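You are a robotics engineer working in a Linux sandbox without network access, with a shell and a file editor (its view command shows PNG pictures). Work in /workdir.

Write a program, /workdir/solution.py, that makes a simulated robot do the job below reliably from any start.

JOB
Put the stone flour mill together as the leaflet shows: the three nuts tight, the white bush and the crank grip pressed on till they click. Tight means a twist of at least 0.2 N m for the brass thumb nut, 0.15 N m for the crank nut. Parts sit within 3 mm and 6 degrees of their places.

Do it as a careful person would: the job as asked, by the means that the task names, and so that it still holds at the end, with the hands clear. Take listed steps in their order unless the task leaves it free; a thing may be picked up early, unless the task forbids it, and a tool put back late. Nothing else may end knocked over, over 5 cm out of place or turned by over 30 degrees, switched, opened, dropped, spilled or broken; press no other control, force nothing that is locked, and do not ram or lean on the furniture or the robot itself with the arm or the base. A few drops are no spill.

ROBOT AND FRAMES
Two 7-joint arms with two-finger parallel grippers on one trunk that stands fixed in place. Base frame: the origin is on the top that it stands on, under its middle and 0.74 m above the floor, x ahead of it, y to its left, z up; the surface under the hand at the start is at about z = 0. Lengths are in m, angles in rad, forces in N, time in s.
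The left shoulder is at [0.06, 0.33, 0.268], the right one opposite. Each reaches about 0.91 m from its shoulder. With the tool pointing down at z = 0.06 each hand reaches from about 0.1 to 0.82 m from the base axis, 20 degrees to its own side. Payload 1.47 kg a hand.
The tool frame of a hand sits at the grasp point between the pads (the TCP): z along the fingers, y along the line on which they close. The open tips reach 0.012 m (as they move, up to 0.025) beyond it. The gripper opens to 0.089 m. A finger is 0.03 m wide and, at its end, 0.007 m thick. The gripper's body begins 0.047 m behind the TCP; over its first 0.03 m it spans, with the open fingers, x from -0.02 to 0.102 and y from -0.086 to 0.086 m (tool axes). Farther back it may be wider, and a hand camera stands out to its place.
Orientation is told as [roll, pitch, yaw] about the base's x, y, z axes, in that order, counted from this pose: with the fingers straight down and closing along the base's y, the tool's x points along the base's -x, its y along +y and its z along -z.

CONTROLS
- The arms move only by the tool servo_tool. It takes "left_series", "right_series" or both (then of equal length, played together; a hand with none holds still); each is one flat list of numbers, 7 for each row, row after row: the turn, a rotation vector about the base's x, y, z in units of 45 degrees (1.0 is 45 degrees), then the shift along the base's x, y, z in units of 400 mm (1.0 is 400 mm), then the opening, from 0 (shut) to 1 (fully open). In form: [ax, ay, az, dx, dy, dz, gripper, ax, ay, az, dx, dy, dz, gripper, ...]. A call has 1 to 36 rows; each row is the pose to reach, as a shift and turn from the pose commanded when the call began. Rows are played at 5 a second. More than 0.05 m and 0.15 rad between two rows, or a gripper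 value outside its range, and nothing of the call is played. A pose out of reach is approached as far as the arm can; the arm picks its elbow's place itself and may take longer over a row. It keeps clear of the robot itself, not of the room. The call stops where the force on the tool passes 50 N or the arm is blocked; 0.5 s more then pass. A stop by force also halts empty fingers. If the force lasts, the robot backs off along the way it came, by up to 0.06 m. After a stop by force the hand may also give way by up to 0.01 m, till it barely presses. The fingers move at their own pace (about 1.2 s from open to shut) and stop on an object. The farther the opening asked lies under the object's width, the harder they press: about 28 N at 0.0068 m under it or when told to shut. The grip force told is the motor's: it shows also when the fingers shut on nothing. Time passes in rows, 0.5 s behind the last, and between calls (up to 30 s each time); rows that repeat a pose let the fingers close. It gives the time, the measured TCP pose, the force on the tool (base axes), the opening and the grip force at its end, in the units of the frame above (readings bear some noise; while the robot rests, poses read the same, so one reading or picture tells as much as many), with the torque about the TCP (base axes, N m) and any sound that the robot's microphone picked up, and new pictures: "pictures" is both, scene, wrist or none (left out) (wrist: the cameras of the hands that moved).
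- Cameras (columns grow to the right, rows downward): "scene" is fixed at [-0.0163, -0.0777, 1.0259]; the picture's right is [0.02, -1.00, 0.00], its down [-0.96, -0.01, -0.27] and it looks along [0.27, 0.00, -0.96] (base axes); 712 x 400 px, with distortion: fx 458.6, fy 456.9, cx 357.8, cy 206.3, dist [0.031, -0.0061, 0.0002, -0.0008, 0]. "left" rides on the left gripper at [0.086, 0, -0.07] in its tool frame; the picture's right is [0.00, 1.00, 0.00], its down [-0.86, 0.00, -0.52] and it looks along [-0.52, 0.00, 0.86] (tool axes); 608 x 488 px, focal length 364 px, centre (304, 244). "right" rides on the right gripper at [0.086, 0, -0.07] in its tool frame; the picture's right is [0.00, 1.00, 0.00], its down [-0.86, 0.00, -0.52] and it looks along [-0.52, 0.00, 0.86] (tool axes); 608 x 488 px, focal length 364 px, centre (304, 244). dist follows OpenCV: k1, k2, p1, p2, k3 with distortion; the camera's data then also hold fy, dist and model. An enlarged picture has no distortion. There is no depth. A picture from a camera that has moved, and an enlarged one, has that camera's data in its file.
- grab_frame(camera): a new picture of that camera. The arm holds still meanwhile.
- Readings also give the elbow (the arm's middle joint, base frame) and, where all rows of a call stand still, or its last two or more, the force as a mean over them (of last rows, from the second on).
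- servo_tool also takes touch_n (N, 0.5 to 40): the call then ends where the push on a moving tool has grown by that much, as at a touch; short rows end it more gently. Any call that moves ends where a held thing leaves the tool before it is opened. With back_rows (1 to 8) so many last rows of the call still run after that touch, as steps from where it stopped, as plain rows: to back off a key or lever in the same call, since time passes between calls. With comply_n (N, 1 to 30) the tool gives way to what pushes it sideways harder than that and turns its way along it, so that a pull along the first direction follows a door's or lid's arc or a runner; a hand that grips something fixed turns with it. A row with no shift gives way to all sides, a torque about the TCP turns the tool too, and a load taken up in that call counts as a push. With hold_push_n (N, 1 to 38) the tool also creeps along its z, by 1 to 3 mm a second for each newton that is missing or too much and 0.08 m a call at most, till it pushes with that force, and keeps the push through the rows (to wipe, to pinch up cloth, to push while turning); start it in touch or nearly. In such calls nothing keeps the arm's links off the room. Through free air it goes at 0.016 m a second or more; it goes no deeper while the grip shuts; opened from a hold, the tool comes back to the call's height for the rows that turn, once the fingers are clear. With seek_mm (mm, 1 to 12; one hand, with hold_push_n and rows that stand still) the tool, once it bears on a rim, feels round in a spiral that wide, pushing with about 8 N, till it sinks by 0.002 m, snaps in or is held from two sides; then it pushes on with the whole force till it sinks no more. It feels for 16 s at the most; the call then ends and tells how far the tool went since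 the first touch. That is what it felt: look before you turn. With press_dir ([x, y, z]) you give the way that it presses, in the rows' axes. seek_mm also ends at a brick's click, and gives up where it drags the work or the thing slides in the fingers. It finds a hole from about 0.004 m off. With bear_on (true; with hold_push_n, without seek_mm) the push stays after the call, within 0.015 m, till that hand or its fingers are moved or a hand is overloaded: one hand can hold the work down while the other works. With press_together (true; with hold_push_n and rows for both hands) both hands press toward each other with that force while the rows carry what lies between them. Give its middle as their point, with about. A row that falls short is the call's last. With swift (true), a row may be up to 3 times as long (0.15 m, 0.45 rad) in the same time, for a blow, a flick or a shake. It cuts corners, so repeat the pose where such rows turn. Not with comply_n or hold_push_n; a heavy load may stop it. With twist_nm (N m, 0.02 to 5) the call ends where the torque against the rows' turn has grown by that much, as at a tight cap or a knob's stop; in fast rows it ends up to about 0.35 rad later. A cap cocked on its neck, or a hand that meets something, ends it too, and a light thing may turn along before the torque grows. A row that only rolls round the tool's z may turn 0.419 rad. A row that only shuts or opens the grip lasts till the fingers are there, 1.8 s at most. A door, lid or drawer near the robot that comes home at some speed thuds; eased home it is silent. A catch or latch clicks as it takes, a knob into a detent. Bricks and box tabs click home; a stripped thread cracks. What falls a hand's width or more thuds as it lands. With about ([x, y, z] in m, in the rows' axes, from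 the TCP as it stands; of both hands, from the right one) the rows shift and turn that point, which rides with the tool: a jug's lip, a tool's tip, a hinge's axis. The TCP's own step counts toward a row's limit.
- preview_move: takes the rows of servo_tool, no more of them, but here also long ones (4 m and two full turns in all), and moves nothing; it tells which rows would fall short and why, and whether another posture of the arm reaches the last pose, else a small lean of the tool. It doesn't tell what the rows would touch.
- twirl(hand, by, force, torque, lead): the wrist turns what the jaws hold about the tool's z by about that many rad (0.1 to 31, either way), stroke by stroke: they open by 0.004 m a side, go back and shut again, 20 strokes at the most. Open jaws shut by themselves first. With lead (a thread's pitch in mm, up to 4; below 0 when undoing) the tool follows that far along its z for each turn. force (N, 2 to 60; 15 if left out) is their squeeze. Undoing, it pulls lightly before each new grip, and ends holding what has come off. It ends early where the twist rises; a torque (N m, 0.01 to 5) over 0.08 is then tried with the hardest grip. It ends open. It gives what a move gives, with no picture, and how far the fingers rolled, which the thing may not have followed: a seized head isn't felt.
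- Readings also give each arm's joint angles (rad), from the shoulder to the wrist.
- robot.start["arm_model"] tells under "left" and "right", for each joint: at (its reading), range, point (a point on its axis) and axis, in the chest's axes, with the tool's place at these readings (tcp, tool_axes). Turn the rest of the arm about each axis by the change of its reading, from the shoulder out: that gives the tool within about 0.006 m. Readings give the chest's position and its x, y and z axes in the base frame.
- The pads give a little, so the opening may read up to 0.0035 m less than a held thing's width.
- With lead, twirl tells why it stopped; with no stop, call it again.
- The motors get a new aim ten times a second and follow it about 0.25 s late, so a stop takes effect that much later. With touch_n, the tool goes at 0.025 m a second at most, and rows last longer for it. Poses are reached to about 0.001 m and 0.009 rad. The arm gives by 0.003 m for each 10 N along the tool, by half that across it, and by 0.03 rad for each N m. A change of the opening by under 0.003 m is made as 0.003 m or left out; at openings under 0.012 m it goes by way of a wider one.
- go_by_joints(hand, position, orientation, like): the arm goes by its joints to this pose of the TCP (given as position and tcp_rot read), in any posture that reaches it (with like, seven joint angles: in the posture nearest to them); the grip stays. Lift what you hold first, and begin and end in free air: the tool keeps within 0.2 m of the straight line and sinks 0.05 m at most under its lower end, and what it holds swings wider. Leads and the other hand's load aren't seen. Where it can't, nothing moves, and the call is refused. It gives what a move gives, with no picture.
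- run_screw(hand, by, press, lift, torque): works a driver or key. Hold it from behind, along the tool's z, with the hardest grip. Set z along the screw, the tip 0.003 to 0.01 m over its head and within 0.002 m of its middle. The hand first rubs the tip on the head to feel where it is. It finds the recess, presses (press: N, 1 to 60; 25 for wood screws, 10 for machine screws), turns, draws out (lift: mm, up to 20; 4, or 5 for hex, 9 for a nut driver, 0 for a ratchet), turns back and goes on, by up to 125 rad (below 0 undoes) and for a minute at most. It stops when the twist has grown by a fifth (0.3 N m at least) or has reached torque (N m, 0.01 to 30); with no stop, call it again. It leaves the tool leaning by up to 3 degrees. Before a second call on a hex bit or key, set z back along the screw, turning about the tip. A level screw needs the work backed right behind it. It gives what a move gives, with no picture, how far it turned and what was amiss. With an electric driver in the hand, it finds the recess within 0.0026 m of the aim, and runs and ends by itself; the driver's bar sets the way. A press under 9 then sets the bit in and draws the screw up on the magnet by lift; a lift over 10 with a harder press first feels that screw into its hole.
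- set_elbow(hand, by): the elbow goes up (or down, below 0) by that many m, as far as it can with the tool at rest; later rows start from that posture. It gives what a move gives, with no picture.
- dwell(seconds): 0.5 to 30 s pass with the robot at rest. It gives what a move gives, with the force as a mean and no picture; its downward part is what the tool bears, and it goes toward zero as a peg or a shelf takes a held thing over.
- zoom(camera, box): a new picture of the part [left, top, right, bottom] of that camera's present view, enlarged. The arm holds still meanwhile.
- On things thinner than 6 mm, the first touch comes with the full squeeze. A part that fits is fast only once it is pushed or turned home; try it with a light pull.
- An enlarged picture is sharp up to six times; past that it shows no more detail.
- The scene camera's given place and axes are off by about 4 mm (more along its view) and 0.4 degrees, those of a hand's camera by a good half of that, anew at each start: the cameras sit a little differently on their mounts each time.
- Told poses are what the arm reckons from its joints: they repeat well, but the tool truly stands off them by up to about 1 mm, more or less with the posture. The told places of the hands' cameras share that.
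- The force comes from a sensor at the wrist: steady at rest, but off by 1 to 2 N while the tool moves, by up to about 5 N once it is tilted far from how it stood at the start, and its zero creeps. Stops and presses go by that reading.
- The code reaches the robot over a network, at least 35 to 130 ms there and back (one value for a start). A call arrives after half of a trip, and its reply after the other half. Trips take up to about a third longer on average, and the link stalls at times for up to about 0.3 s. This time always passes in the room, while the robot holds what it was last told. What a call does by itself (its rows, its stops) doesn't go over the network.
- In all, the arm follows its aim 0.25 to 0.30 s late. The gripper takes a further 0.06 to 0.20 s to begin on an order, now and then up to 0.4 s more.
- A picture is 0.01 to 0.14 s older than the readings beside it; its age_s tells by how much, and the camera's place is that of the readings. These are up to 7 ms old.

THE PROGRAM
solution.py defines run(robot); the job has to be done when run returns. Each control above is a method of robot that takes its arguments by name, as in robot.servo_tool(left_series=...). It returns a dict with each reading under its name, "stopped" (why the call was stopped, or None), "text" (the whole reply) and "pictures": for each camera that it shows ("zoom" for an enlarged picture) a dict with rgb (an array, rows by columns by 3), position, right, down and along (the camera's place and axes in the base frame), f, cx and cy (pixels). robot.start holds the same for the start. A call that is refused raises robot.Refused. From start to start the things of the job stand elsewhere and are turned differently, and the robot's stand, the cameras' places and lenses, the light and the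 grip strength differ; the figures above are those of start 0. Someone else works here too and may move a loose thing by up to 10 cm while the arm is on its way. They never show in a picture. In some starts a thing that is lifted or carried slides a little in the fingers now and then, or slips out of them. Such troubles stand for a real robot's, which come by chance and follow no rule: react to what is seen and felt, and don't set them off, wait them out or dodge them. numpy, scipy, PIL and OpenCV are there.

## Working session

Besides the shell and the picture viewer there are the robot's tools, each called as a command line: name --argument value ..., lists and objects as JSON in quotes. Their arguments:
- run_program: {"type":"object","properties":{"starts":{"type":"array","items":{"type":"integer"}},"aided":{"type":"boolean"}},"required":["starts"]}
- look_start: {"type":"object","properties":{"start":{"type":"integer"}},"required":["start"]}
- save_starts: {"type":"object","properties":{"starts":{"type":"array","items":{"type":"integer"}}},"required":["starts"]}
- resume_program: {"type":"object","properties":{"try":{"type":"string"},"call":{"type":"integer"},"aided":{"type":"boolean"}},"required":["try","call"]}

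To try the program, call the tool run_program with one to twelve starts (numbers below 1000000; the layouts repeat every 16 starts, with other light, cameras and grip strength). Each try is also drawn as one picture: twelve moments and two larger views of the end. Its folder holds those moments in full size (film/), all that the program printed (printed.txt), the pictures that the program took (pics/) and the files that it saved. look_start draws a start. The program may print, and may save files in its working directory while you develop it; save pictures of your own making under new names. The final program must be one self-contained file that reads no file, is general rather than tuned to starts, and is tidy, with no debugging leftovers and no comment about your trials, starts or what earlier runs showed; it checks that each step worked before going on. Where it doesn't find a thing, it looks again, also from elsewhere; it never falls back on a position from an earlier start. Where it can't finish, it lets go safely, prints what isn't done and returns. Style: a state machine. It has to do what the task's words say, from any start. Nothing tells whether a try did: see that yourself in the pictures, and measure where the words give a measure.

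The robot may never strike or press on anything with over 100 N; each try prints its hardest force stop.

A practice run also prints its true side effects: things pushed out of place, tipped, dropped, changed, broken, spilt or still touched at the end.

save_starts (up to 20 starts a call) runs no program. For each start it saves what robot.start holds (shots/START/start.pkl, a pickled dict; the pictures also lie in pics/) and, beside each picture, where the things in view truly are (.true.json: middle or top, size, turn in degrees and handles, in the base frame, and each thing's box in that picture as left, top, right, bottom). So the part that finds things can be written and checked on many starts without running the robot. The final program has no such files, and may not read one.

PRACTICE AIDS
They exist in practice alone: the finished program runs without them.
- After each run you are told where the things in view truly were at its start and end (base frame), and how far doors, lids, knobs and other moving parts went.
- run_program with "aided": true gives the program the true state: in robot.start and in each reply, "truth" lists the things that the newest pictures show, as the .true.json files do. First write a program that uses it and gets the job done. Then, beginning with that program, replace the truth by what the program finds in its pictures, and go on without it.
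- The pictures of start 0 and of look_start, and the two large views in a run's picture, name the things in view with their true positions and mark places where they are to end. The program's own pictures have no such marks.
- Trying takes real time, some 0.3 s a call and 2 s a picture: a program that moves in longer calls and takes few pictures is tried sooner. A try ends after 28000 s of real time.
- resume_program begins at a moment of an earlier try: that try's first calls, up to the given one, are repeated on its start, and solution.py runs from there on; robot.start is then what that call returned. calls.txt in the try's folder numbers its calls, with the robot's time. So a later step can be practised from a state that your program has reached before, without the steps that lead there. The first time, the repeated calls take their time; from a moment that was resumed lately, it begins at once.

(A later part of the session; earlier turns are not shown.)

```bash
cd /workdir/work; cat dry.py fake.py sv.py devlog.py build.py ed.py; cat a.txt b.txt | head -150
```

```text
from fake import *
import sys, traceback
class Dry(Job):
    def sight(self, arm, thing, search, turns=()): return True
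    def sight_twice(self, arm, thing): pass
    def mind_load(self, arm): pass
    def measure(self, thing, guess, view, search): return Fit(guess, 1.0, 100)
    @staticmethod
    def measure_load(arm, view, guess, search=0.0): return Fit(guess, 1.0, 100)
    @staticmethod
    def run_down(arm, nut): arm.wind_to(0.0)
    def survey(self):
        if self.surveys: print('   RESURVEY'); self.setbacks[self.step] += 99; return State.LEAVE
        self.surveys = 1
        self.room.clutter, clutter = UNKNOWN_TABLE, self.room.clutter
        for arm in self.arms: self.park(arm)
        self.room.clutter = clutter
        return State.CHOOSE
    def grasp(self):
        self.robot.widths = self.errand.hold.width
        r = super().grasp(); self.robot.widths = None; return r
    def choose(self):
        t0 = time.process_time(); r = super().choose(); e = self.errand; dt = time.process_time() - t0
        if r is State.LOCATE:
            tool = e.thing.pose @ e.grasp
            if not e.step or e.ease < 0.5 or dt > 5 or VERBOSE:
                print('  ', self.step.kind.name + ':', e.thing.kind.name, e.arm.side, 'from', e.thing.middle[:2].round(2), 'to', 'SEAT' if e.step else (e.goal.p[:2].round(2), round(math.degrees(e.goal.yaw))), 'ease %.2f' % e.ease, 'w %.0f' % (e.hold.width / MM), 'lean %.2f' % (math.pi - tool.lean), 'cpu %.0f' % dt, flush=True)
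            self.trips += 1
        return r
    def insert(self):
        e = self.errand; e.arm.move(self.goal(self.step.onto) @ e.arm.in_hand.inverse); return State.CHECK
    slide = insert
    def clamp_crank(self, width, nut):
        self.robot.widths = width; r = super().clamp_crank(width, nut); self.robot.widths = None; return r
    def travel(self, arm, goal):
        try: super().travel(arm, goal)
        except Trouble:
            print('   NO ROUTE', arm.side, arm.aim.p, '->', goal.p, 'load', arm.load and arm.load.kind.name, 'comfort %.2f' % Space(self.room, arm).comfort(goal), sys._getframe(1).f_code.co_name); raise
Arm.close_view = lambda self, *a: None
Arm.twirl = lambda self, *a: True
Arm.lean = lambda self, *a: True
Arm.clicked = True
VERBOSE = len(sys.argv) > 2
_print = print
def print(*a, **k):
    if not (isinstance(a[0], str) and any(w in a[0] for w in (': in place', ': tight', 'clicked home', 'not done'))): _print(*a, **k)
Job.note_setback.__globals__['print'] = print
for s in map(int, sys.argv[1].split(',')):
    rb = Kin(s); job = Dry(rb); job.trips = 0; job.room = saved_room(s, job.arms); job.planner = Planner(job.room); t0 = time.time()
    print('layout', s)
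    try: job.run()
    except Exception: traceback.print_exc(file=sys.stdout)
    print('   => finished', job.finished, 'trips', job.trips, 'sim %.0f calls %d cpu %.0f' % (rb.t, rb.calls, time.time() - t0), flush=True)
from sv import *
class Kin:
    """Kinematic stand-in: plays rows perfectly."""
    class Refused(Exception): pass
    def __init__(self, s):
        self.start = start(s); self.state = dict(self.start); self.t = 0.0; self.calls = 0
        self.arms = {side: Arm(self, side) for side in SIDES}; self.widths = None; self.log = []
    def put(self, side, pose, width=None, joints=None):
        a = self.arms[side]; j, reach = a.posture(pose)
        if joints is None and np.abs(j - self.state[side + '_joint angles'])[6] > 6: print('      ?? wind jump')
        if reach < 0 or abs(j[6]) > 3.0: print('      ?? limit', side, pose.p, j, reach)
        self.state[side + '_position'] = pose.p; self.state[side + '_tcp_rot'] = Rotation.from_matrix(pose.R @ DOWN).as_euler('xyz')
        self.state[side + '_joint angles'] = j
        if width is not None: self.state[side + '_gripper_width'] = width
    def reply(self, **more):
        self.calls += 1
        return {**self.state, 't': self.t, 'stopped': None, **more}
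    def servo_tool(self, left_series=None, right_series=None, **o):
        side = 'left' if left_series else 'right'; rows = np.reshape(left_series or right_series, (-1, 7))
        pose = tool_of(self.state, side); last = rows[-1]
        prev = np.zeros(7)
        for r in rows:
            assert np.linalg.norm(r[3:6] - prev[3:6]) * 0.4 <= 0.0501, 'long row'
            prev = r
        self.t += 0.2 * len(rows) + 0.7
        self.put(side, Pose(pose.p + 0.4 * last[3:6], turned(last[:3] * math.pi / 4) @ pose.R), max(last[6] * OPEN, self.widths or 0))
        return self.reply()
    def go_by_joints(self, hand, position, orientation, like):
        self.t += 1 + 1.0 * np.abs(np.array(like) - self.state[hand + '_joint angles']).max()
        self.put(hand, Pose(position, Rotation.from_euler('xyz', orientation).as_matrix() @ DOWN), joints=like)
        return self.reply()
    def grab_frame(self, camera): return self.reply(pictures=self.start['pictures'])
    def dwell(self, seconds): return self.reply()
from dev import *
from bundle import rundir
def mounts(s):
    fn = f'/workdir/work/cache/mounts{s}.pkl'
    if not os.path.exists(fn):
        os.makedirs('/workdir/work/cache', exist_ok=True)
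        pics = load(rundir(s) + '/survey.pkl')
        m = {side: camera_mount([p for p in pics if p['side'] == side]) for side in SIDES}
        pickle.dump({k: (v.p, v.R) for k, v in m.items()}, open(fn, 'wb'))
    return {k: Pose(*v) for k, v in load(fn).items()}
def survey_views(s):
    m = mounts(s)
    return [View(p, Pose(*p['tool']) @ m[p['side']], [(fingers(p['w']), Pose(*p['tool']))]) for p in load(rundir(s) + '/survey.pkl') if p['side'] != 'scene']
def truths(s):
    out = []
    for f in glob.glob(f'/workdir/shots/{s}/pics/*.true.json'):
        for t in json.load(open(f))['things']:
            if not any(t['name'] == o['name'] and t['centre'] == o['centre'] for o in out): out.append(t)
    return out
def survey_shots(s):
    vs = survey_views(s)
    greys = [table_grey(vs[k::2]) for k in (0, 1)]
    return [Shot(v, greys[i % 2]) for i, v in enumerate(vs)]
class FakeRobot:
    def __init__(self, s): self.start = start(s)
NAMES = {'mill base': BASE, 'flour drawer': DRAWER, 'cork pad': CORK, 'bed stone': BED, 'stone spring': SPRING, 'runner stone': RUNNER, 'stone casing': CASING, 'mill pillar': PILLAR, 'mill bridge': BRIDGE,
         'grain hopper': HOPPER, 'hopper lid': LID, 'drive shaft': SHAFT, 'mill crank': CRANK, 'crank washer': WASHER, 'brass thumb nut': NUT, 'shaft bush': BUSH, 'crank nut': CRANK_NUT, 'crank grip': GRIP}
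def survey_shots(s):
    vs = survey_views(s); rb = FakeRobot(s); arms = [Arm(rb, side) for side in SIDES]
    greys = [table_grey(vs[k::2]) for k in (0, 1)]
    out = []
    for i, v in enumerate(vs):
        links = [np.linspace(a.shoulder * (1, 1, 0), a.shoulder, 9) for a in arms]
        a = arms[i % 2]; links.append(a.frames(a.posture(v.bodies[0][1])[0])[1][:5])
        out.append(Shot(v, greys[i % 2], np.vstack(links)))
    return out
KINDS = {k.name: k for k in list(globals().values()) if isinstance(k, Kind)}
def room_of(s):
    rb = FakeRobot(s); room = Room([Arm(rb, side) for side in SIDES])
    room.things = [Thing(KINDS[n], Pose(p, R)) for n, p, R in load(f'/workdir/work/cache/found{s}.pkl')]
    map_room(room, survey_shots(s))
    return room
def plan_image(room, k=400, label=''):
    im = np.full((int(0.9 * k), int(1.7 * k), 3), 255, np.uint8)
    def px(p): p = np.asarray(p); return np.round(np.stack([(0.85 - p[..., 1]) * k, (0.85 - p[..., 0]) * k], -1)).astype(np.int32)
    for x, y, c, s, a, b, r, top in room.fixed + [foot_of(arm) for arm in room.arms]:
        g = int(220 - 200 * min(top / 0.3, 1))
        if a: cv2.fillPoly(im, [px([(x + c * u - s * v, y + s * u + c * v) for u, v in ((a + r, b + r), (-a - r, b + r), (-a - r, -b - r), (a + r, -b - r))])], (g, g, g))
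        else: cv2.circle(im, px((x, y)).tolist(), int(r * k), (g, g, g), -1)
    for t in room.things:
        for o in outlines(t.kind, t.pose, px): cv2.fillPoly(im, [o], (0, 160, 0) if t.kind is BASE else (0, 0, 220))
        cv2.putText(im, {'crank nut': 'CN', 'brass nut': 'N', 'crank grip': 'G'}.get(t.kind.name, t.kind.name[:3]), (px(t.middle) + (6, -4)).tolist(), 0, 0.35, (200, 0, 0), 1)
    cv2.putText(im, label, (5, im.shape[0] - 5), 0, 0.6, (0, 0, 0), 2)
    return im

def new_survey(s):
    """Shots of the second survey, per arm."""
    d = load(glob.glob(f'/workdir/runs/02[67]_start{s + 16}')[0] + '/survey.pkl')
    fn = f'/workdir/work/cache/mounts{s + 16}.pkl'
    if not os.path.exists(fn):
        m = {side: camera_mount([p for p, _, _ in d[side]]) for side in SIDES}
        pickle.dump({k: (v.p, v.R) for k, v in m.items()}, open(fn, 'wb'))
    m = {k: Pose(*v) for k, v in load(fn).items()}
    out = []
    for side in SIDES:
        vs = [View(p, Pose(*t) @ m[side], [(fingers(OPEN), Pose(*t))]) for p, t, _ in d[side]]
        grey = table_grey(vs)
        out.append([Shot(v, grey, l) for v, (_, _, l) in zip(vs, d[side])])
    return out
def room_of(s):
    rb = FakeRobot(s); room = Room([Arm(rb, side) for side in SIDES]); albums = new_survey(s)
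    for album, tilt in zip(albums, load(f'/workdir/work/cache/tilts{s}.pkl')):
        for shot in album: shot.view.pose = shot.view.pose @ Pose(*tilt)
    shots = sum(albums, [])
    room.add([Thing(KINDS[n], Pose(p, R)) for n, p, R in load(f'/workdir/work/cache/found{s}.pkl')], shots)
    map_room(room, shots)
    return room
def saved_room(s, arms):
    fn = f'/workdir/work/cache/room{s}.pkl'
    if not os.path.exists(fn):
        r = room_of(s); pickle.dump(([(t.kind.name, t.pose.p, t.pose.R) for t in r.things], r.clutter, r.holder, r.floor), open(fn, 'wb'))
    things, clutter, holder, floor = load(fn); room = Room(arms)
    room.things, room.clutter, room.holder, room.floor = [Thing(KINDS[n], Pose(p, R)) for n, p, R in things], clutter, holder, floor
    return room
# ---- development harness: overlays, call counting, checkpoints
import os, glob, pickle, time, sys
np.set_printoptions(precision=2, suppress=True, linewidth=200)
os.makedirs('fits', exist_ok=True); os.makedirs('states', exist_ok=True)
_dev = dict(n=0, calls=0, t=0.0, key=None)
def snap(view, tag, solids=None, pose=None, bodies=(), guess=None):
    im = view.rgb[:, :, ::-1].copy()
    if solids is not None:
        step = max(0.7e-3, 4 * view.grain(pose.p))
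        for u, v in contour(solids, pose, view, step, bodies)[1]:
            im[int(round(v)), int(round(u))] = im[int(round(v)), int(round(u)) - 1] = (0, 0, 255)
    _dev['n'] += 1
    name = '%03d_%s' % (_dev['n'], tag.replace(' ', '_'))
    cv2.putText(im, name, (4, 18), 0, 0.6, (0, 255, 255), 2)
    cv2.imwrite('fits/%s.jpg' % name, im, [cv2.IMWRITE_JPEG_QUALITY, 93])
_fit_model = fit_model
def fit_model(solids, pose, views, freedom, bodies=(), pivot=None):
    fit = _fit_model(solids, pose, views, freedom, bodies, pivot)
    kinds = [k for k in globals().values() if isinstance(k, Kind) and any(s in k.solids for s in solids)]
    if kinds and _dev.get('snaps', True):
        snap(views[0], kinds[0].name, solids, fit.pose, bodies)
        m = kinds[0].middle
        print('    fit %03d %-12s d %s turn %s share %.2f n %d' % (_dev['n'], kinds[0].name, (fit.pose(m) - pose(m)) @ freedom.axes / MM, np.degrees(turn_of(fit.pose.R @ pose.R.T) @ freedom.axes).round(1), fit.share, fit.count))
    return fit
class Counted:
    def __init__(self, robot):
        self._robot, self.start, self.Refused = robot, robot.start, robot.Refused
    def __getattr__(self, name):
        def call(**kw):
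            _dev['calls'] += 1
            try:
                reply = getattr(self._robot, name)(**kw)
            except self.Refused as e:
                _dev['calls'] -= 1
                print('REFUSED', name, {k: np.array(v) for k, v in kw.items() if 'series' not in k}, _dev.get(kw.get('hand')), str(e)[:300]); raise
            odd = {k: v for k, v in reply.items() if k not in ('text', 'pictures', 'stopped', 't', 'head pan, tilt', 'chest position', 'chest axes') and 'joints allow' not in k and 'times; it has' not in k and 'mean force' not in k and 'touch' not in k and 'as much as was asked' not in str(v)
                   and k.split('_', 1)[-1] not in ('position', 'tcp_rot', 'wrist_force', 'moment', 'gripper_width', 'gripper_force', 'joint angles', 'elbow')}
            if odd and name not in ('zoom', 'preview_move', 'grab_frame'): print('    !! call', _dev['calls'], name, str(odd)[:330])
            if 't' in reply and 'left_position' in reply:
                _dev['t'], _dev['key'] = reply['t'], _key(reply)
                for s in SIDES: _dev[s] = np.array(reply[s + '_joint angles'])
            return reply
        return call
def _key(reply):
    return '%.2f_%.3f' % (reply['t'], sum(reply['left_joint angles']) + 2 * sum(reply['right_joint angles']))
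class _Saver(pickle.Pickler):
    def persistent_id(self, obj):
        if isinstance(obj, Counted): return 'robot'
        if isinstance(obj, Step) and obj in LEAFLET: return 'step:%d' % LEAFLET.index(obj)
        if isinstance(obj, Kind) or (isinstance(obj, type) and obj.__module__ == Pose.__module__):
            for name, value in globals().items():
                if value is obj: return 'global:' + name
class _Loader(pickle.Unpickler):
    def persistent_load(self, key):
        if key == 'robot': return self.robot
        return LEAFLET[int(key[5:])] if key.startswith('step:') else globals()[key[7:]]
def checkpoint(job, tag=''):
    if _dev['key']:
        with open('states/%s.pkl' % _dev['key'], 'wb') as f: _Saver(f).dump((job, _dev['calls'], _dev['n']))
        print('[call %d t %.0f] %s' % (_dev['calls'], _dev['t'], tag))
def restored(robot):
    if robot.start.get('t', 0) > 0:
        paths = sorted(glob.glob('/workdir/runs/*/states/*.pkl'), reverse=True)
        here = np.array(_key(robot.start).split('_'), float)
        path = min(paths, key=lambda p: round(np.abs(np.array(os.path.basename(p)[:-4].split('_'), float) - here) @ (1, 20), 1))
        print('here', here)
        with open(path, 'rb') as f:
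            loader = _Loader(f); loader.robot = robot
            job, _dev['calls'], _dev['n'] = loader.load()
        print('restored', path)
        return job

def _trace(name):
    method = getattr(Job, name)
    def traced(self):
        if name in ('choose',): checkpoint(self)
        t0 = time.process_time()
        print('%s  [call %d t %.0f]' % (name.upper(), _dev['calls'], _dev['t']), flush=True)
        try:
            nxt = method(self)
        finally:
            dt = time.process_time() - t0
            if dt > 1.5: print('    cpu %.1f' % dt)
        e = self.errand
        if name == 'choose' and nxt is State.LOCATE:
            tool = e.thing.pose @ e.grasp
            print('  errand', e.thing.kind.name, e.arm.side, 'from', e.thing.middle / MM, 'to', 'SEAT' if e.step else e.goal.p / MM, 'ease %.2f' % e.ease, 'w %.1f' % (e.hold.width / MM),
                  'lean %.2f' % (math.pi - tool.lean), 'q7 %.1f %.1f' % (e.arm.posture(tool)[0][6], e.arm.posture(e.goal @ e.grasp)[0][6]))
< truncated 53 characters >(e.arm.width / MM), 'F', e.arm.force, 'grip', e.arm.reply[e.arm.side + '_gripper_force'], 'off', (e.arm.in_hand.p - e.grasp.inverse.p) / MM)
        if name in ('insert', 'slide') and e.arm.load: print('    at', (self.room.base.pose.inverse @ e.arm.load.pose).p / MM, 'seat', self.step.at / MM, 'F', e.arm.force)
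        return nxt
    setattr(Job, name, traced)
for _s in State:
    if hasattr(Job, _s.name.lower()): _trace(_s.name.lower())
_twirl, _servo, _clamp = Arm.twirl, Arm.servo, Job.clamp_crank
def _traced_twirl(self, *a):
    r = _twirl(self, *a); print('    twirl z %.1f q7 %.2f' % (self.tool.p[2] / MM, self.joints[6]), 'F', self.force, self.reply['stopped']); return r
def _traced_servo(self, rows, **o):
    _servo(self, rows, **o)
    if sys._getframe(1).f_code.co_name == 'lean': print('    lean', self.tool.p / MM, 'F', self.force)
    elif self.reply['stopped'] is None and (np.linalg.norm(self.tool.p - rows[-1].p) > 6 * MM or self.tool.angle_to(rows[-1]) > 0.04): print('    !! short', self.side, (self.tool.p - rows[-1].p) / MM, rows[-1].p, 'angle %.2f' % self.tool.angle_to(rows[-1]), self.joints)
def _traced_clamp(self, *a):
    r = _clamp(self, *a); arm = r[0]
    print('    clamp', arm.side, 'w %.1f' % (arm.width / MM), 'F', arm.force, 'grip', arm.reply[arm.side + '_gripper_force'], 'joints', arm.joints)
    snap(arm.view_of(arm.picture()), 'clamp'); return r
Arm.twirl, Arm.servo, Job.clamp_crank = _traced_twirl, _traced_servo, _traced_clamp
_roll, _twice = Arm.roll, Job.sight_twice
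def _traced_roll(self, angle, *a, **o):
    t0 = time.time(); r = _roll(self, angle, *a, **o)
    if o: print('    roll %.1f' % angle, r, 'z %.1f w %.1f q7 %.2f' % (self.tool.p[2] / MM, self.width / MM, self.joints[6]), 'F', self.force, 'M', np.array(self.reply[self.side + '_moment']), 't %.0f real %.0f' % (_dev['t'], time.time() - t0), self.reply['stopped'], flush=True)
    return r
def _traced_twice(self, arm, thing):
    p = thing.pose.p; _twice(self, arm, thing); print('    twice', (thing.pose.p - p) / MM, 'z %.1f' % (thing.pose.p[2] / MM))
Arm.roll, Job.sight_twice = _traced_roll, _traced_twice
def run(robot):
    robot = Counted(robot)
    job = restored(robot)
    job.run(State.CHOOSE) if job else Job(robot).run()
#!/usr/bin/env python3
"""build.py [extra files...] -> /workdir/solution.py"""
import sys, glob, os
here = os.path.dirname(os.path.abspath(__file__))
text = ''.join(open(f).read() for f in sorted(glob.glob(here + '/src/*.py')))
for f in sys.argv[1:]:
    text += '\n\n' + open(os.path.join(here, f)).read()
open('/workdir/solution.py', 'w').write(text)
print(len(text.splitlines()), 'lines')
def sub(fn, old, new):
    s = open(fn).read()
    assert s.count(old) == 1, (fn, old, s.count(old))
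    open(fn, 'w').write(s.replace(old, new))
def between(fn, a, b, new):
    s = open(fn).read()
    i = s.index(a); j = s.index(b, i) if b else len(s)
    open(fn, 'w').write(s[:i] + new + s[j:])
A, B, C, D, E, F, G, H = ('/workdir/work/src/%s.py' % n for n in 'a_geometry b_vision c_parts d_arm e_room f_find g_plan h_job'.split())
layout 0
   cork pad: cork pad right from [0.13 0.04] to SEAT ease 0.26 w 47 lean 0.00 cpu 0
   drawer: drawer right from [ 0.19 -0.29] to (array([ 0.24, -0.29]), 150) ease 1.18 w 3 lean 0.40 cpu 0
   drawer: pillar right from [ 0.32 -0.14] to (array([ 0.18, -0.06]), 0) ease 1.16 w 18 lean 0.20 cpu 0
   drawer: pillar right from [ 0.32 -0.08] to (array([0.18, 0.01]), 30) ease 1.11 w 18 lean 0.20 cpu 0
   bed stone: bed stone right from [0.17 0.27] to (array([0.23, 0.17]), 60) ease 1.09 w 48 lean 0.40 cpu 0
   runner stone: runner stone right from [0.1  0.16] to (array([0.17, 0.12]), 30) ease 1.16 w 48 lean 0.40 cpu 0
   brass nut: brass nut right from [ 0.08 -0.09] to SEAT ease 0.18 w 25 lean 0.00 cpu 0
   NO ROUTE right [ 0.28 -0.73  0.34] -> [ 0.076 -0.087  0.072] load None comfort -1.00 locate
brass nut: could not look at a part from close by: the right hand did not get there
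   brass nut: brass nut right from [ 0.08 -0.09] to SEAT ease 0.10 w 25 lean 0.00 cpu 0
   NO ROUTE right [ 0.28 -0.73  0.34] -> [ 0.076 -0.087  0.072] load None comfort -1.00 locate
brass nut: could not look at a part from close by: the right hand did not get there
   brass nut: brass nut left from [ 0.08 -0.09] to SEAT ease 0.04 w 25 lean 0.00 cpu 0
   NO ROUTE left [0.28 0.73 0.34] -> [ 0.076 -0.087  0.072] load None comfort -1.00 locate
brass nut: could not look at a part from close by: the left hand did not get there
   brass nut: brass nut left from [ 0.08 -0.09] to SEAT ease 0.03 w 25 lean 0.00 cpu 0
   NO ROUTE left [0.28 0.73 0.34] -> [ 0.076 -0.087  0.072] load None comfort -1.00 locate
brass nut: could not look at a part from close by: the left hand did not get there
   brass nut: brass nut left from [ 0.08 -0.09] to (array([ 0.15, -0.06]), -30) ease 0.92 w 25 lean 0.40 cpu 1
   brass nut: brass nut left from [ 0.15 -0.06] to SEAT ease 0.48 w 25 lean 0.00 cpu 0
   crank grip: crank grip left from [0.3  0.27] to (array([0.49, 0.06]), -120) ease 0.51 w 25 lean 0.60 cpu 1
   => finished True trips 30 sim 569 calls 349 cpu 17
layout 1
   drawer: brass nut right from [0.26 0.04] to (array([0.3 , 0.15]), 0) ease 1.10 w 25 lean 0.20 cpu 0
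   drawer: drawer right from [ 0.12 -0.01] to SEAT ease 0.33 w 12 lean 0.00 cpu 0
   spring: spring left from [0.43 0.34] to SEAT ease 0.36 w 14 lean 0.00 cpu 0
   bed stone: bed stone left from [0.05 0.16] to (array([0.14, 0.12]), 150) ease 0.99 w 48 lean 0.40 cpu 0
   NO ROUTE left [0.359 0.025 0.129] -> [0.049 0.16  0.071] load None comfort -1.00 locate
bed stone: could not look at a part from close by: the left hand did not get there
   bed stone: bed stone left from [0.05 0.16] to (array([0.14, 0.12]), 60) ease 0.58 w 48 lean 0.20 cpu 0
   NO ROUTE left [0.359 0.025 0.129] -> [0.053 0.164 0.071] load None comfort -1.00 locate
bed stone: could not look at a part from close by: the left hand did not get there
   bed stone: bed stone left from [0.05 0.16] to (array([0.14, 0.12]), 0) ease 0.49 w 48 lean 0.40 cpu 0
   runner stone: runner stone left from [0.58 0.12] to (array([0.58, 0.14]), 0) ease 1.11 w 48 lean 0.40 cpu 1
   pillar: pillar left from [ 0.49 -0.04] to SEAT ease 0.27 w 18 lean 0.00 cpu 0
   bridge: bridge left from [0.26 0.35] to SEAT ease 0.26 w 59 lean 0.00 cpu 0
   brass nut: brass nut right from [ 0.06 -0.14] to SEAT ease 0.33 w 25 lean 0.00 cpu 0
   washer: washer left from [0.44 0.42] to SEAT ease 0.45 w 21 lean 0.00 cpu 0
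   crank nut: crank nut left from [0.44 0.27] to SEAT ease 0.48 w 27 lean 0.00 cpu 0
crank grip: found no way to bring it
   RESURVEY
   => finished False trips 23 sim 432 calls 269 cpu 13
layout 2
   pillar: pillar right from [ 0.14 -0.2 ] to (array([ 0.23, -0.07]), -60) ease 1.12 w 18 lean 0.40 cpu 0
   pillar: pillar left from [ 0.13 -0.25] to (array([ 0.23, -0.09]), -60) ease 0.58 w 18 lean 0.40 cpu 0
   casing: casing left from [0.2  0.26] to (array([0.25, 0.22]), 0) ease 1.18 w 60 lean 0.40 cpu 0
   brass nut: brass nut left from [ 0.51 -0.3 ] to (array([ 0.41, -0.1 ]), 90) ease 0.35 w 25 lean 0.40 cpu 1
   bush: bush right from [ 0.39 -0.35] to SEAT ease 0.35 w 27 lean 0.00 cpu 0
   crank: crank right from [ 0.41 -0.29] to SEAT ease 0.33 w 14 lean 0.00 cpu 1
   washer: washer left from [0.2  0.43] to (array([0.25, 0.3 ]), -30) ease 1.13 w 21 lean 0.40 cpu 1
   washer: washer left from [0.25 0.3 ] to SEAT ease 0.28 w 21 lean 0.00 cpu 0
   crank nut: crank nut left from [0.39 0.42] to SEAT ease 0.35 w 27 lean 0.00 cpu 0
crank grip: found no way to bring it
   RESURVEY
   => finished False trips 23 sim 465 calls 283 cpu 12
layout 3
      ?? limit right [ 0.44  -0.302  0.32 ] [ 0.072 -0.333  0.     2.115 -0.     1.362 -3.07 ] 0.21644107807081092
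   cork pad: base left from [ 0.35 -0.08] to (array([ 0.31, -0.08]), 138) ease 1.14 w 8 lean 0.00 cpu 3
   cork pad: cork pad left from [0.16 0.27] to (array([0.25, 0.22]), 0) ease 0.65 w 47 lean 0.40 cpu 1
   drawer: casing right from [0.42 0.08] to (array([0.31, 0.15]), 30) ease 1.17 w 60 lean 0.00 cpu 0
   bed stone: bed stone right from [0.16 0.  ] to SEAT ease 0.24 w 48 lean 0.00 cpu 0
   brass nut: brass nut left from [ 0.19 -0.08] to SEAT ease 0.45 w 25 lean 0.00 cpu 0
shaft: found no way to bring it
   RESURVEY
   => finished False trips 15 sim 293 calls 179 cpu 10
layout 4
   drawer: drawer left from [ 0.21 -0.17] to (array([ 0.22, -0.13]), -150) ease 1.12 w 55 lean 0.00 cpu 0
   drawer: washer right from [0.27 0.06] to (array([0.31, 0.15]), -90) ease 0.60 w 21 lean 0.00 cpu 0
   drawer: drawer left from [ 0.23 -0.15] to SEAT ease 0.30 w 12 lean 0.00 cpu 0
   spring: spring left from [0.37 0.36] to SEAT ease 0.18 w 14 lean 0.00 cpu 0
   bed stone: bed stone left from [0.2  0.23] to (array([0.22, 0.18]), 0) ease 1.08 w 48 lean 0.40 cpu 1
   pillar: pillar left from [ 0.21 -0.34] to (array([ 0.28, -0.15]), -30) ease 1.16 w 18 lean 0.40 cpu 0
   brass nut: brass nut left from [ 0.17 -0.25] to (array([ 0.23, -0.15]), -60) ease 1.16 w 25 lean 0.40 cpu 0
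   lid: lid right from [ 0.39 -0.36] to SEAT ease 0.27 w 59 lean 0.00 cpu 0
   bush: bush right from [ 0.22 -0.41] to (array([ 0.26, -0.26]), 30) ease 1.16 w 27 lean 0.20 cpu 1
   washer: washer right from [0.31 0.15] to (array([0.34, 0.18]), -90) ease 1.11 w 21 lean 0.40 cpu 1
   crank grip: crank grip right from [0.6  0.09] to (array([0.54, 0.15]), -30) ease 0.15 w 25 lean 0.60 cpu 0
   => finished True trips 27 sim 596 calls 355 cpu 14
layout 5
   cork pad: base right from [0.22 0.07] to (array([0.24, 0.07]), 178) ease 1.16 w 8 lean 0.00 cpu 1
   drawer: drawer left from [ 0.29 -0.11] to SEAT ease 0.30 w 12 lean 0.00 cpu 0
   spring: spring left from [0.07 0.22] to (array([0.1 , 0.14]), 90) ease 0.63 w 14 lean 0.40 cpu 0
   spring: spring left from [0.1  0.14] to SEAT ease 0.43 w 14 lean 0.00 cpu 0
   bed stone: bed stone left from [0.35 0.38] to SEAT ease 0.15 w 48 lean 0.00 cpu 0
   runner stone: runner stone left from [0.2  0.33] to (array([0.26, 0.25]), 0) ease 1.14 w 48 lean 0.40 cpu 1
   pillar: pillar right from [0.11 0.01] to (array([ 0.14, -0.02]), 0) ease 0.14 w 18 lean 0.20 cpu 0
   brass nut: brass nut right from [ 0.19 -0.22] to (array([ 0.22, -0.07]), 0) ease 1.11 w 25 lean 0.40 cpu 0
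   brass nut: brass nut right from [ 0.32 -0.41] to SEAT ease 0.23 w 25 lean 0.00 cpu 0
   lid: lid right from [ 0.12 -0.22] to (array([ 0.15, -0.15]), 0) ease 1.12 w 59 lean 0.40 cpu 0
   lid: lid right from [ 0.15 -0.15] to SEAT ease 0.45 w 59 lean 0.00 cpu 0
   bush: bush right from [ 0.37 -0.35] to SEAT ease 0.33 w 27 lean 0.00 cpu 0
   crank nut: crank nut right from [0.29 0.32] to SEAT ease 0.46 w 27 lean 0.00 cpu 0
crank grip: found no way to bring it
   RESURVEY
   => finished False trips 24 sim 477 calls 287 cpu 12
layout 6
   cork pad: base right from [ 0.58 -0.13] to (array([ 0.53, -0.05]), 9) ease 1.11 w 8 lean 0.00 cpu 2
   drawer: drawer right from [ 0.27 -0.43] to SEAT ease 0.30 w 12 lean 0.00 cpu 0
   runner stone: runner stone left from [ 0.16 -0.04] to SEAT ease 0.39 w 48 lean 0.00 cpu 0
   bridge: bridge right from [ 0.2  -0.22] to (array([ 0.31, -0.17]), 60) ease 1.18 w 59 lean 0.40 cpu 0
   brass nut: brass nut right from [ 0.38 -0.45] to SEAT ease 0.34 w 25 lean 0.00 cpu 0
   brass nut: brass nut right from [ 0.16 -0.43] to (array([ 0.38, -0.22]), 150) ease 1.14 w 25 lean 0.40 cpu 0
   lid: lid right from [ 0.07 -0.53] to SEAT ease 0.37 w 59 lean 0.00 cpu 0
   bush: bush right from [ 0.37 -0.36] to SEAT ease 0.32 w 27 lean 0.00 cpu 0
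   crank: crank right from [ 0.48 -0.43] to (array([ 0.41, -0.33]), -30) ease 0.22 w 24 lean 0.40 cpu 1
   crank: crank right from [ 0.44 -0.34] to SEAT ease 0.29 w 14 lean 0.00 cpu 1
   washer: washer right from [0.51 0.13] to SEAT ease 0.28 w 21 lean 0.00 cpu 0
   crank nut: crank nut left from [ 0.44 -0.12] to (array([ 0.41, -0.12]), 0) ease 1.10 w 27 lean 0.40 cpu 1
   crank grip: crank grip left from [ 0.27 -0.02] to (array([ 0.39, -0.09]), 60) ease 0.52 w 25 lean 0.60 cpu 0
   => finished True trips 25 sim 555 calls 337 cpu 14
layout 7
      ?? limit right [ 0.409 -0.344  0.34 ] [-0.04  -0.437  0.     2.144 -0.001  1.44   3.102] 0.22348079038258056
   cork pad: cork pad right from [ 0.12 -0.01] to (array([0.12, 0.09]), 0) ease 0.80 w 47 lean 0.40 cpu 1
   cork pad: cork pad right from [0.12 0.09] to SEAT ease 0.49 w 47 lean 0.00 cpu 0
   drawer: casing right from [ 0.23 -0.05] to (array([ 0.25, -0.22]), -30) ease 1.16 w 60 lean 0.20 cpu 0
   drawer: drawer left from [ 0.08 -0.14] to SEAT ease 0.21 w 12 lean 0.00 cpu 0
   bed stone: bed stone right from [0.2  0.28] to (array([0.23, 0.22]), 30) ease 1.16 w 48 lean 0.40 cpu 0
   pillar: pillar right from [ 0.48 -0.14] to SEAT ease 0.36 w 18 lean 0.00 cpu 0
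   bridge: bridge left from [0.42 0.27] to SEAT ease 0.31 w 59 lean 0.00 cpu 0
   brass nut: brass nut left from [ 0.2  -0.31] to (array([ 0.25, -0.23]), 0) ease 1.17 w 25 lean 0.40 cpu 0
   lid: lid right from [ 0.29 -0.43] to SEAT ease 0.21 w 59 lean 0.00 cpu 0
   bush: bush right from [ 0.39 -0.33] to SEAT ease 0.36 w 27 lean 0.00 cpu 0
   crank nut: crank nut left from [0.33 0.35] to SEAT ease 0.17 w 27 lean 0.00 cpu 0
crank grip: found no way to bring it
   RESURVEY
   => finished False trips 22 sim 426 calls 270 cpu 9
layout 8
      ?? limit left [0.446 0.294 0.36 ] [ 0.093 -0.303  0.     1.975 -0.002  1.473 -3.048] 0.18351644224808922
   drawer: runner stone left from [0.26 0.17] to (array([0.34, 0.31]), 30) ease 0.92 w 48 lean 0.20 cpu 0
   drawer: drawer right from [ 0.14 -0.16] to SEAT ease 0.31 w 12 lean 0.00 cpu 0
   spring: spring right from [0.2  0.22] to (array([0.22, 0.22]), 0) ease 0.82 w 14 lean 0.20 cpu 0
   spring: spring right from [0.22 0.22] to SEAT ease 0.33 w 14 lean 0.00 cpu 0
   bed stone: bed stone left from [0.14 0.24] to (array([0.18, 0.15]), 0) ease 1.02 w 48 lean 0.40 cpu 1
   runner stone: runner stone right from [0.34 0.31] to SEAT ease 0.23 w 48 lean 0.00 cpu 0
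   casing: casing left from [0.17 0.46] to (array([0.2 , 0.49]), -30) ease 1.20 w 60 lean 0.40 cpu 0
   bridge: bridge left from [0.33 0.41] to (array([0.23, 0.42]), 180) ease 1.15 w 59 lean 0.40 cpu 0
   bridge: bridge left from [0.23 0.42] to SEAT ease 0.33 w 59 lean 0.00 cpu 0
   hopper: hopper left from [ 0.12 -0.  ] to SEAT ease 0.12 w 60 lean 0.00 cpu 0
   washer: washer left from [0.44 0.46] to SEAT ease 0.43 w 21 lean 0.00 cpu 0
crank grip: found no way to bring it
   RESURVEY
   => finished False trips 23 sim 442 calls 276 cpu 10
layout 9
   NO ROUTE left [0.485 0.347 0.261] -> [0.28 0.73 0.34] load None comfort -1.00 park
mill: could not look over the table and find the parts: the left hand did not get there
cork pad: found no way to bring it
   RESURVEY
   NO ROUTE left [0.485 0.347 0.261] -> [0.28 0.73 0.34] load None comfort -1.00 park
cork pad: could not take the hands away and report: the left hand did not get there
```

```bash
cd /workdir/work; cat dev.py | head -40; cat src/b_vision.py | sed -n 1,200p
```

```text
import glob, pickle, json, os, time
_src = os.path.join(os.path.dirname(os.path.abspath(__file__)), 'src')
for _f in sorted(glob.glob(_src + '/*.py')):
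    exec(compile(open(_f).read(), _f, 'exec'))
np.set_printoptions(precision=3, suppress=True, linewidth=170)
def load(f): return pickle.load(open(f, 'rb'))
def start(s): return load(f'/workdir/shots/{s}/start.pkl')
def tool_of(r, side): return Pose(r[side + '_position'], Rotation.from_euler('xyz', r[side + '_tcp_rot']).as_matrix() @ np.diag([-1., 1, -1]))
def draw(view, solids, pose, bodies=(), im=None, colour=(0, 0, 255), step=0.7e-3, up=1, gamma=1.0):
    if im is None:
        im = view.rgb[:, :, ::-1].copy()
        if gamma != 1: im = (255 * (im / 255.) ** gamma).astype(np.uint8)
        im = cv2.resize(im, None, fx=up, fy=up, interpolation=cv2.INTER_CUBIC)
    for u, v in (contour(solids, pose, view, step, bodies)[1] + 0.5) * up - 0.5:
        im[int(round(v)), int(round(u))] = colour
        if up > 1: im[int(round(v)), int(round(u)) - 1] = colour
    return im
def sheet(ims, cols, fn='/workdir/work/m.png', size=None):
    size = size or ims[0].shape[1::-1]
    ims = [cv2.resize(i, size, interpolation=cv2.INTER_AREA) for i in ims]
    ims += [np.zeros_like(ims[0])] * (-len(ims) % cols)
    cv2.imwrite(fn, np.vstack([np.hstack(ims[i:i + cols]) for i in range(0, len(ims), cols)]))
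def pic_view(path):
    j = json.load(open(path + '.json')); j['rgb'] = cv2.imread(path + '.png')[:, :, ::-1]
    return told_view(j)
def told_view(j):
    R = np.array([j['right'], j['down'], j['along']], float).T
    u, _, vt = np.linalg.svd(R)
    return View(j, Pose(j['position'], u @ vt))


# ---------------------------------------------------------------- fitting models to pictures

class View:
    """A picture with its camera, and the bodies that ride in front of that camera."""

    def __init__(self, picture, pose, bodies=()):
        self.pose = pose
        self.rgb = np.ascontiguousarray(picture["rgb"], np.uint8)
        self.f = float(picture["f"])
        self.centre = np.array([picture["cx"], picture["cy"]], float) - 0.5
        self.size = np.array(self.rgb.shape[1::-1])
        self.bodies = list(bodies)

    def project(self, points):
        q = (np.asarray(points) - self.pose.p) @ self.pose.R
        return q[..., :2] * (self.f / np.maximum(q[..., 2:], 1e-3)) + self.centre

    def rays(self, pixels):
        q = (np.asarray(pixels, float) - self.centre) / self.f
        return np.concatenate([q, np.ones_like(q[..., :1])], -1) @ self.pose.R.T

    def on_level(self, pixels, z):
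        rays = self.rays(pixels)
        return self.pose.p + rays * ((z - self.pose.p[2]) / np.minimum(rays[..., 2:], -1e-6))

    def shows(self, pixels, margin=3):
        return np.all((pixels >= margin) & (pixels < self.size - 1 - margin), axis=-1)

    def cut(self, points, margin):
        """The part of the picture round some points."""
        pixels, pad = self.project(points), margin / abs(self.grain(np.mean(points, axis=0)))
        low = np.clip(pixels.min(0) - pad, 0, self.size - 16).astype(int)
        high = np.clip(pixels.max(0) + pad, low + 16, self.size).astype(int)
        cx, cy = self.centre + 0.5 - low
        return View({"rgb": self.rgb[low[1]:high[1], low[0]:high[0]], "f": self.f, "cx": cx, "cy": cy},
                    self.pose, self.bodies)

    def grain(self, point):
        """The width of a pixel at a point."""
        return float((point - self.pose.p) @ self.pose.R[:, 2]) / self.f


def sampled(image, pixels):
    grid = np.asarray(pixels, np.float32)
    values = cv2.remap(image, grid.reshape(len(grid), -1, 2), None, cv2.INTER_LINEAR,
                       borderMode=cv2.BORDER_REPLICATE)
    return values.reshape(grid.shape[:-1] + image.shape[2:])


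class Edges:
    """How sharply a picture changes across any line, with soft shading taken out."""

    def __init__(self, rgb, blur):
        tone = np.log(rgb.astype(np.float32) + 40)
        band = cv2.GaussianBlur(tone, (0, 0), blur) - cv2.GaussianBlur(tone, (0, 0), 3 * blur)
        self.gx, self.gy = (cv2.Sobel(band, -1, *d, scale=blur / 8) for d in ((1, 0), (0, 1)))
        noise = float(np.median(np.linalg.norm(self.gx[::4, ::4], axis=-1)))
        self.faint = max(3.5 * noise, 0.008)

    def across(self, pixels, normals):
        change = sampled(self.gx, pixels) * normals[..., :1] + sampled(self.gy, pixels) * normals[..., 1:]
        return np.linalg.norm(change, axis=-1) / self.faint

    def fan(self, count):
        """The clearness (0 to 1) of edges at every pixel, for so many directions of the normal."""
        xx, yy, xy = (np.einsum("ijk,ijk->ij", a, b) / self.faint ** 2
                      for a, b in ((self.gx, self.gx), (self.gy, self.gy), (self.gx, self.gy)))
        layers = []
        for angle in np.arange(count) * math.pi / count:
            c, s = math.cos(angle), math.sin(angle)
            across = c * c * xx + s * s * yy + 2 * c * s * xy
            strength = np.sqrt(np.maximum(2 * across - xx - yy, 0))
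            layers.append(strength / (strength + 2.0))
        return np.array(layers, np.float32)


@dataclass
class Freedom:
    """How far a pose may be off: shifts and turns along three axes, to search and to trust."""
    search: tuple
    spread: tuple
    turns: tuple = ((0.0, 0.0, 0.0),)
    axes: np.ndarray = field(default_factory=lambda: np.eye(3))


@dataclass
class Fit:
    pose: Pose
    share: float
    count: int


def contour(solids, pose, view, step, bodies=()):
    """The model's edge points in sight: their places, pixels and normals in the picture."""
    pieces = [piece for solid in solids for piece in solid.edges(pose.inverse(view.pose.p), step)]
    points = pose(np.vstack([piece[0] for piece in pieces]))
    ways = np.vstack([piece[1] for piece in pieces]) @ pose.R.T
    pixels = view.project(points)
    runs = view.project(points + 0.1 * MM * ways) - pixels
    keep = view.shows(pixels) & (np.linalg.norm(runs, axis=1) > 0.02 * MM / view.grain(pose.p))
    keep[keep] = ~hidden(points[keep], view.pose.p, [(solids, pose), *bodies, *view.bodies])
    return points[keep], pixels[keep], unit(runs[keep])[:, ::-1] * (1, -1)


def flow(view, points, directions):
    """How the pixels of points move per metre along directions."""
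    still = view.project(points)
    return np.stack([(view.project(points + 1e-5 * d) - still) / 1e-5 for d in directions], axis=-1)


def extent(solids):
    low, high = np.min([s.low for s in solids], 0), np.max([s.high for s in solids], 0)
    return (low + high) / 2, float(np.linalg.norm(high - low)) / 2


def search_pose(solids, pose, view, freedom, bodies, cell):
    """The pose, out of a grid of shifts and the given turns, that the picture's edges bear out best."""
    middle, radius = extent(solids)
    shrink = min(1.0, view.grain(pose(middle)) / (0.7 * cell))
    size = np.maximum(np.round(view.size * shrink).astype(int), 8)
    fan = Edges(cv2.resize(view.rgb, tuple(size), interpolation=cv2.INTER_AREA), 1.0).fan(8)
    ranges = [np.arange(-round(r / cell), round(r / cell) + 1) * cell for r in freedom.search]
    shifts = np.stack(np.meshgrid(*ranges), -1).reshape(-1, 3)
    best = (-1.0, pose)
    for turn in freedom.turns:
        R = turned(freedom.axes @ turn) @ pose.R
        trial = Pose(pose(middle) - R @ middle, R)
        points, pixels, normals = contour(solids, trial, view, max(radius / 14, MM), bodies)
        if len(points) < 12:
            continue
        layer = np.round(np.arctan2(normals[:, 1], normals[:, 0]) * 8 / math.pi).astype(int) % 8
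        moves = flow(view, points, freedom.axes.T)
        for chunk in np.array_split(shifts, len(shifts) // 800 + 1):
            at = ((pixels[..., None] + moves @ chunk.T + 0.5) * (size / view.size)[:, None]).astype(np.int32)
            rows, columns = np.clip(at[:, 1], 0, size[1] - 1), np.clip(at[:, 0], 0, size[0] - 1)
            scores = fan[layer[:, None], rows, columns].mean(0)
            if scores.max() > best[0]:
                best = (scores.max(), trial.shifted(freedom.axes @ chunk[scores.argmax()]))
    return best[1]


def nearest_edges(edges, pixels, normals, reach):
    """For each point, the offset (pixels) to the likeliest edge across it, and that edge's clearness."""
    offsets = np.arange(-math.ceil(reach) - 1, math.ceil(reach) + 1.1, 0.5)
    strength = edges.across(pixels[:, None] + offsets[:, None] * normals[:, None], normals[:, None])
    before, here, after = strength[:, :-2], strength[:, 1:-1], strength[:, 2:]
    peaks = (here >= before) & (here > after)
    worth = peaks * here / (here + 2.0) * np.exp(-(offsets[1:-1] / reach) ** 2)
    i, j = np.arange(len(pixels)), worth.argmax(1)
    bend = np.minimum(before[i, j] - 2 * here[i, j] + after[i, j], -1e-6)
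    fine = np.clip(0.5 * (before[i, j] - after[i, j]) / bend, -0.5, 0.5)
    return offsets[j + 1] + 0.5 * fine, peaks[i, j] * here[i, j] ** 2 / (here[i, j] ** 2 + 1)


def fit_model(solids, pose, views, freedom, bodies=(), pivot=None):
    """Fits a model's edges to pictures, from a guess that may be off by the given freedom."""
    middle, radius = extent(solids)
    pivot = middle if pivot is None else pivot
    if any(freedom.search) or len(freedom.turns) > 1:
        pose = search_pose(solids, pose, views[0], freedom, bodies, max(0.5 * MM, views[0].grain(pose.p)))
    guess = pose
    spread = np.maximum(np.array(freedom.spread, float), 1e-7)
    maps = [Edges(view.rgb, float(np.clip(0.1 * MM / view.grain(pose(middle)), 0.8, 1.4))) for view in views]
    share, count = 0.0, 0
    for reach in (0.8 * MM, 0.6 * MM, 0.4 * MM, 0.3 * MM, 0.25 * MM, 0.25 * MM):
        rows, misses, weights, hits = [], [], [], []
        for view, edges in zip(views, maps):
            points, pixels, normals = contour(solids, pose, view, max(radius / 35, 0.4 * MM), bodies)
            if len(points) < 12:
                continue
            grain = view.grain(pose(middle))
            span = max(reach / grain, 1.5)
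            offsets, clearness = nearest_edges(edges, pixels, normals, span)
            levers = points - pose(pivot)
            motions = [*freedom.axes.T, *(np.cross(axis, levers) for axis in freedom.axes.T)]
            rows.append(np.einsum("nk,nkj->nj", normals, flow(view, points, motions)))
            misses.append(offsets)
            scatter = max(0.5, 0.04 * MM / grain) * math.sqrt(max(len(points) / 40, 1))
            weights.append(clearness / (1 + (2.5 * offsets / span) ** 2) / scatter ** 2)
            hits.append((clearness > 0.5) & (np.abs(offsets) < 0.7 * span))
        if not rows:
            return Fit(guess, 0.0, 0)
        J, miss, weight, hit = map(np.concatenate, (rows, misses, weights, hits))
        off = np.concatenate([pose(pivot) - guess(pivot), turn_of(pose.R @ guess.R.T)])
        off = (off.reshape(2, 3) @ freedom.axes).ravel()
        step = np.linalg.solve(J.T @ (J * weight[:, None]) + np.diag(spread ** -2),
                               J.T @ (weight * miss) - off / spread ** 2)
        R = turned(freedom.axes @ step[3:]) @ pose.R
        pose = Pose(pose(pivot) + freedom.axes @ step[:3] - R @ pivot, R)
        share, count = float(hit.mean()), len(hit)
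    return Fit(pose, share, count)
```

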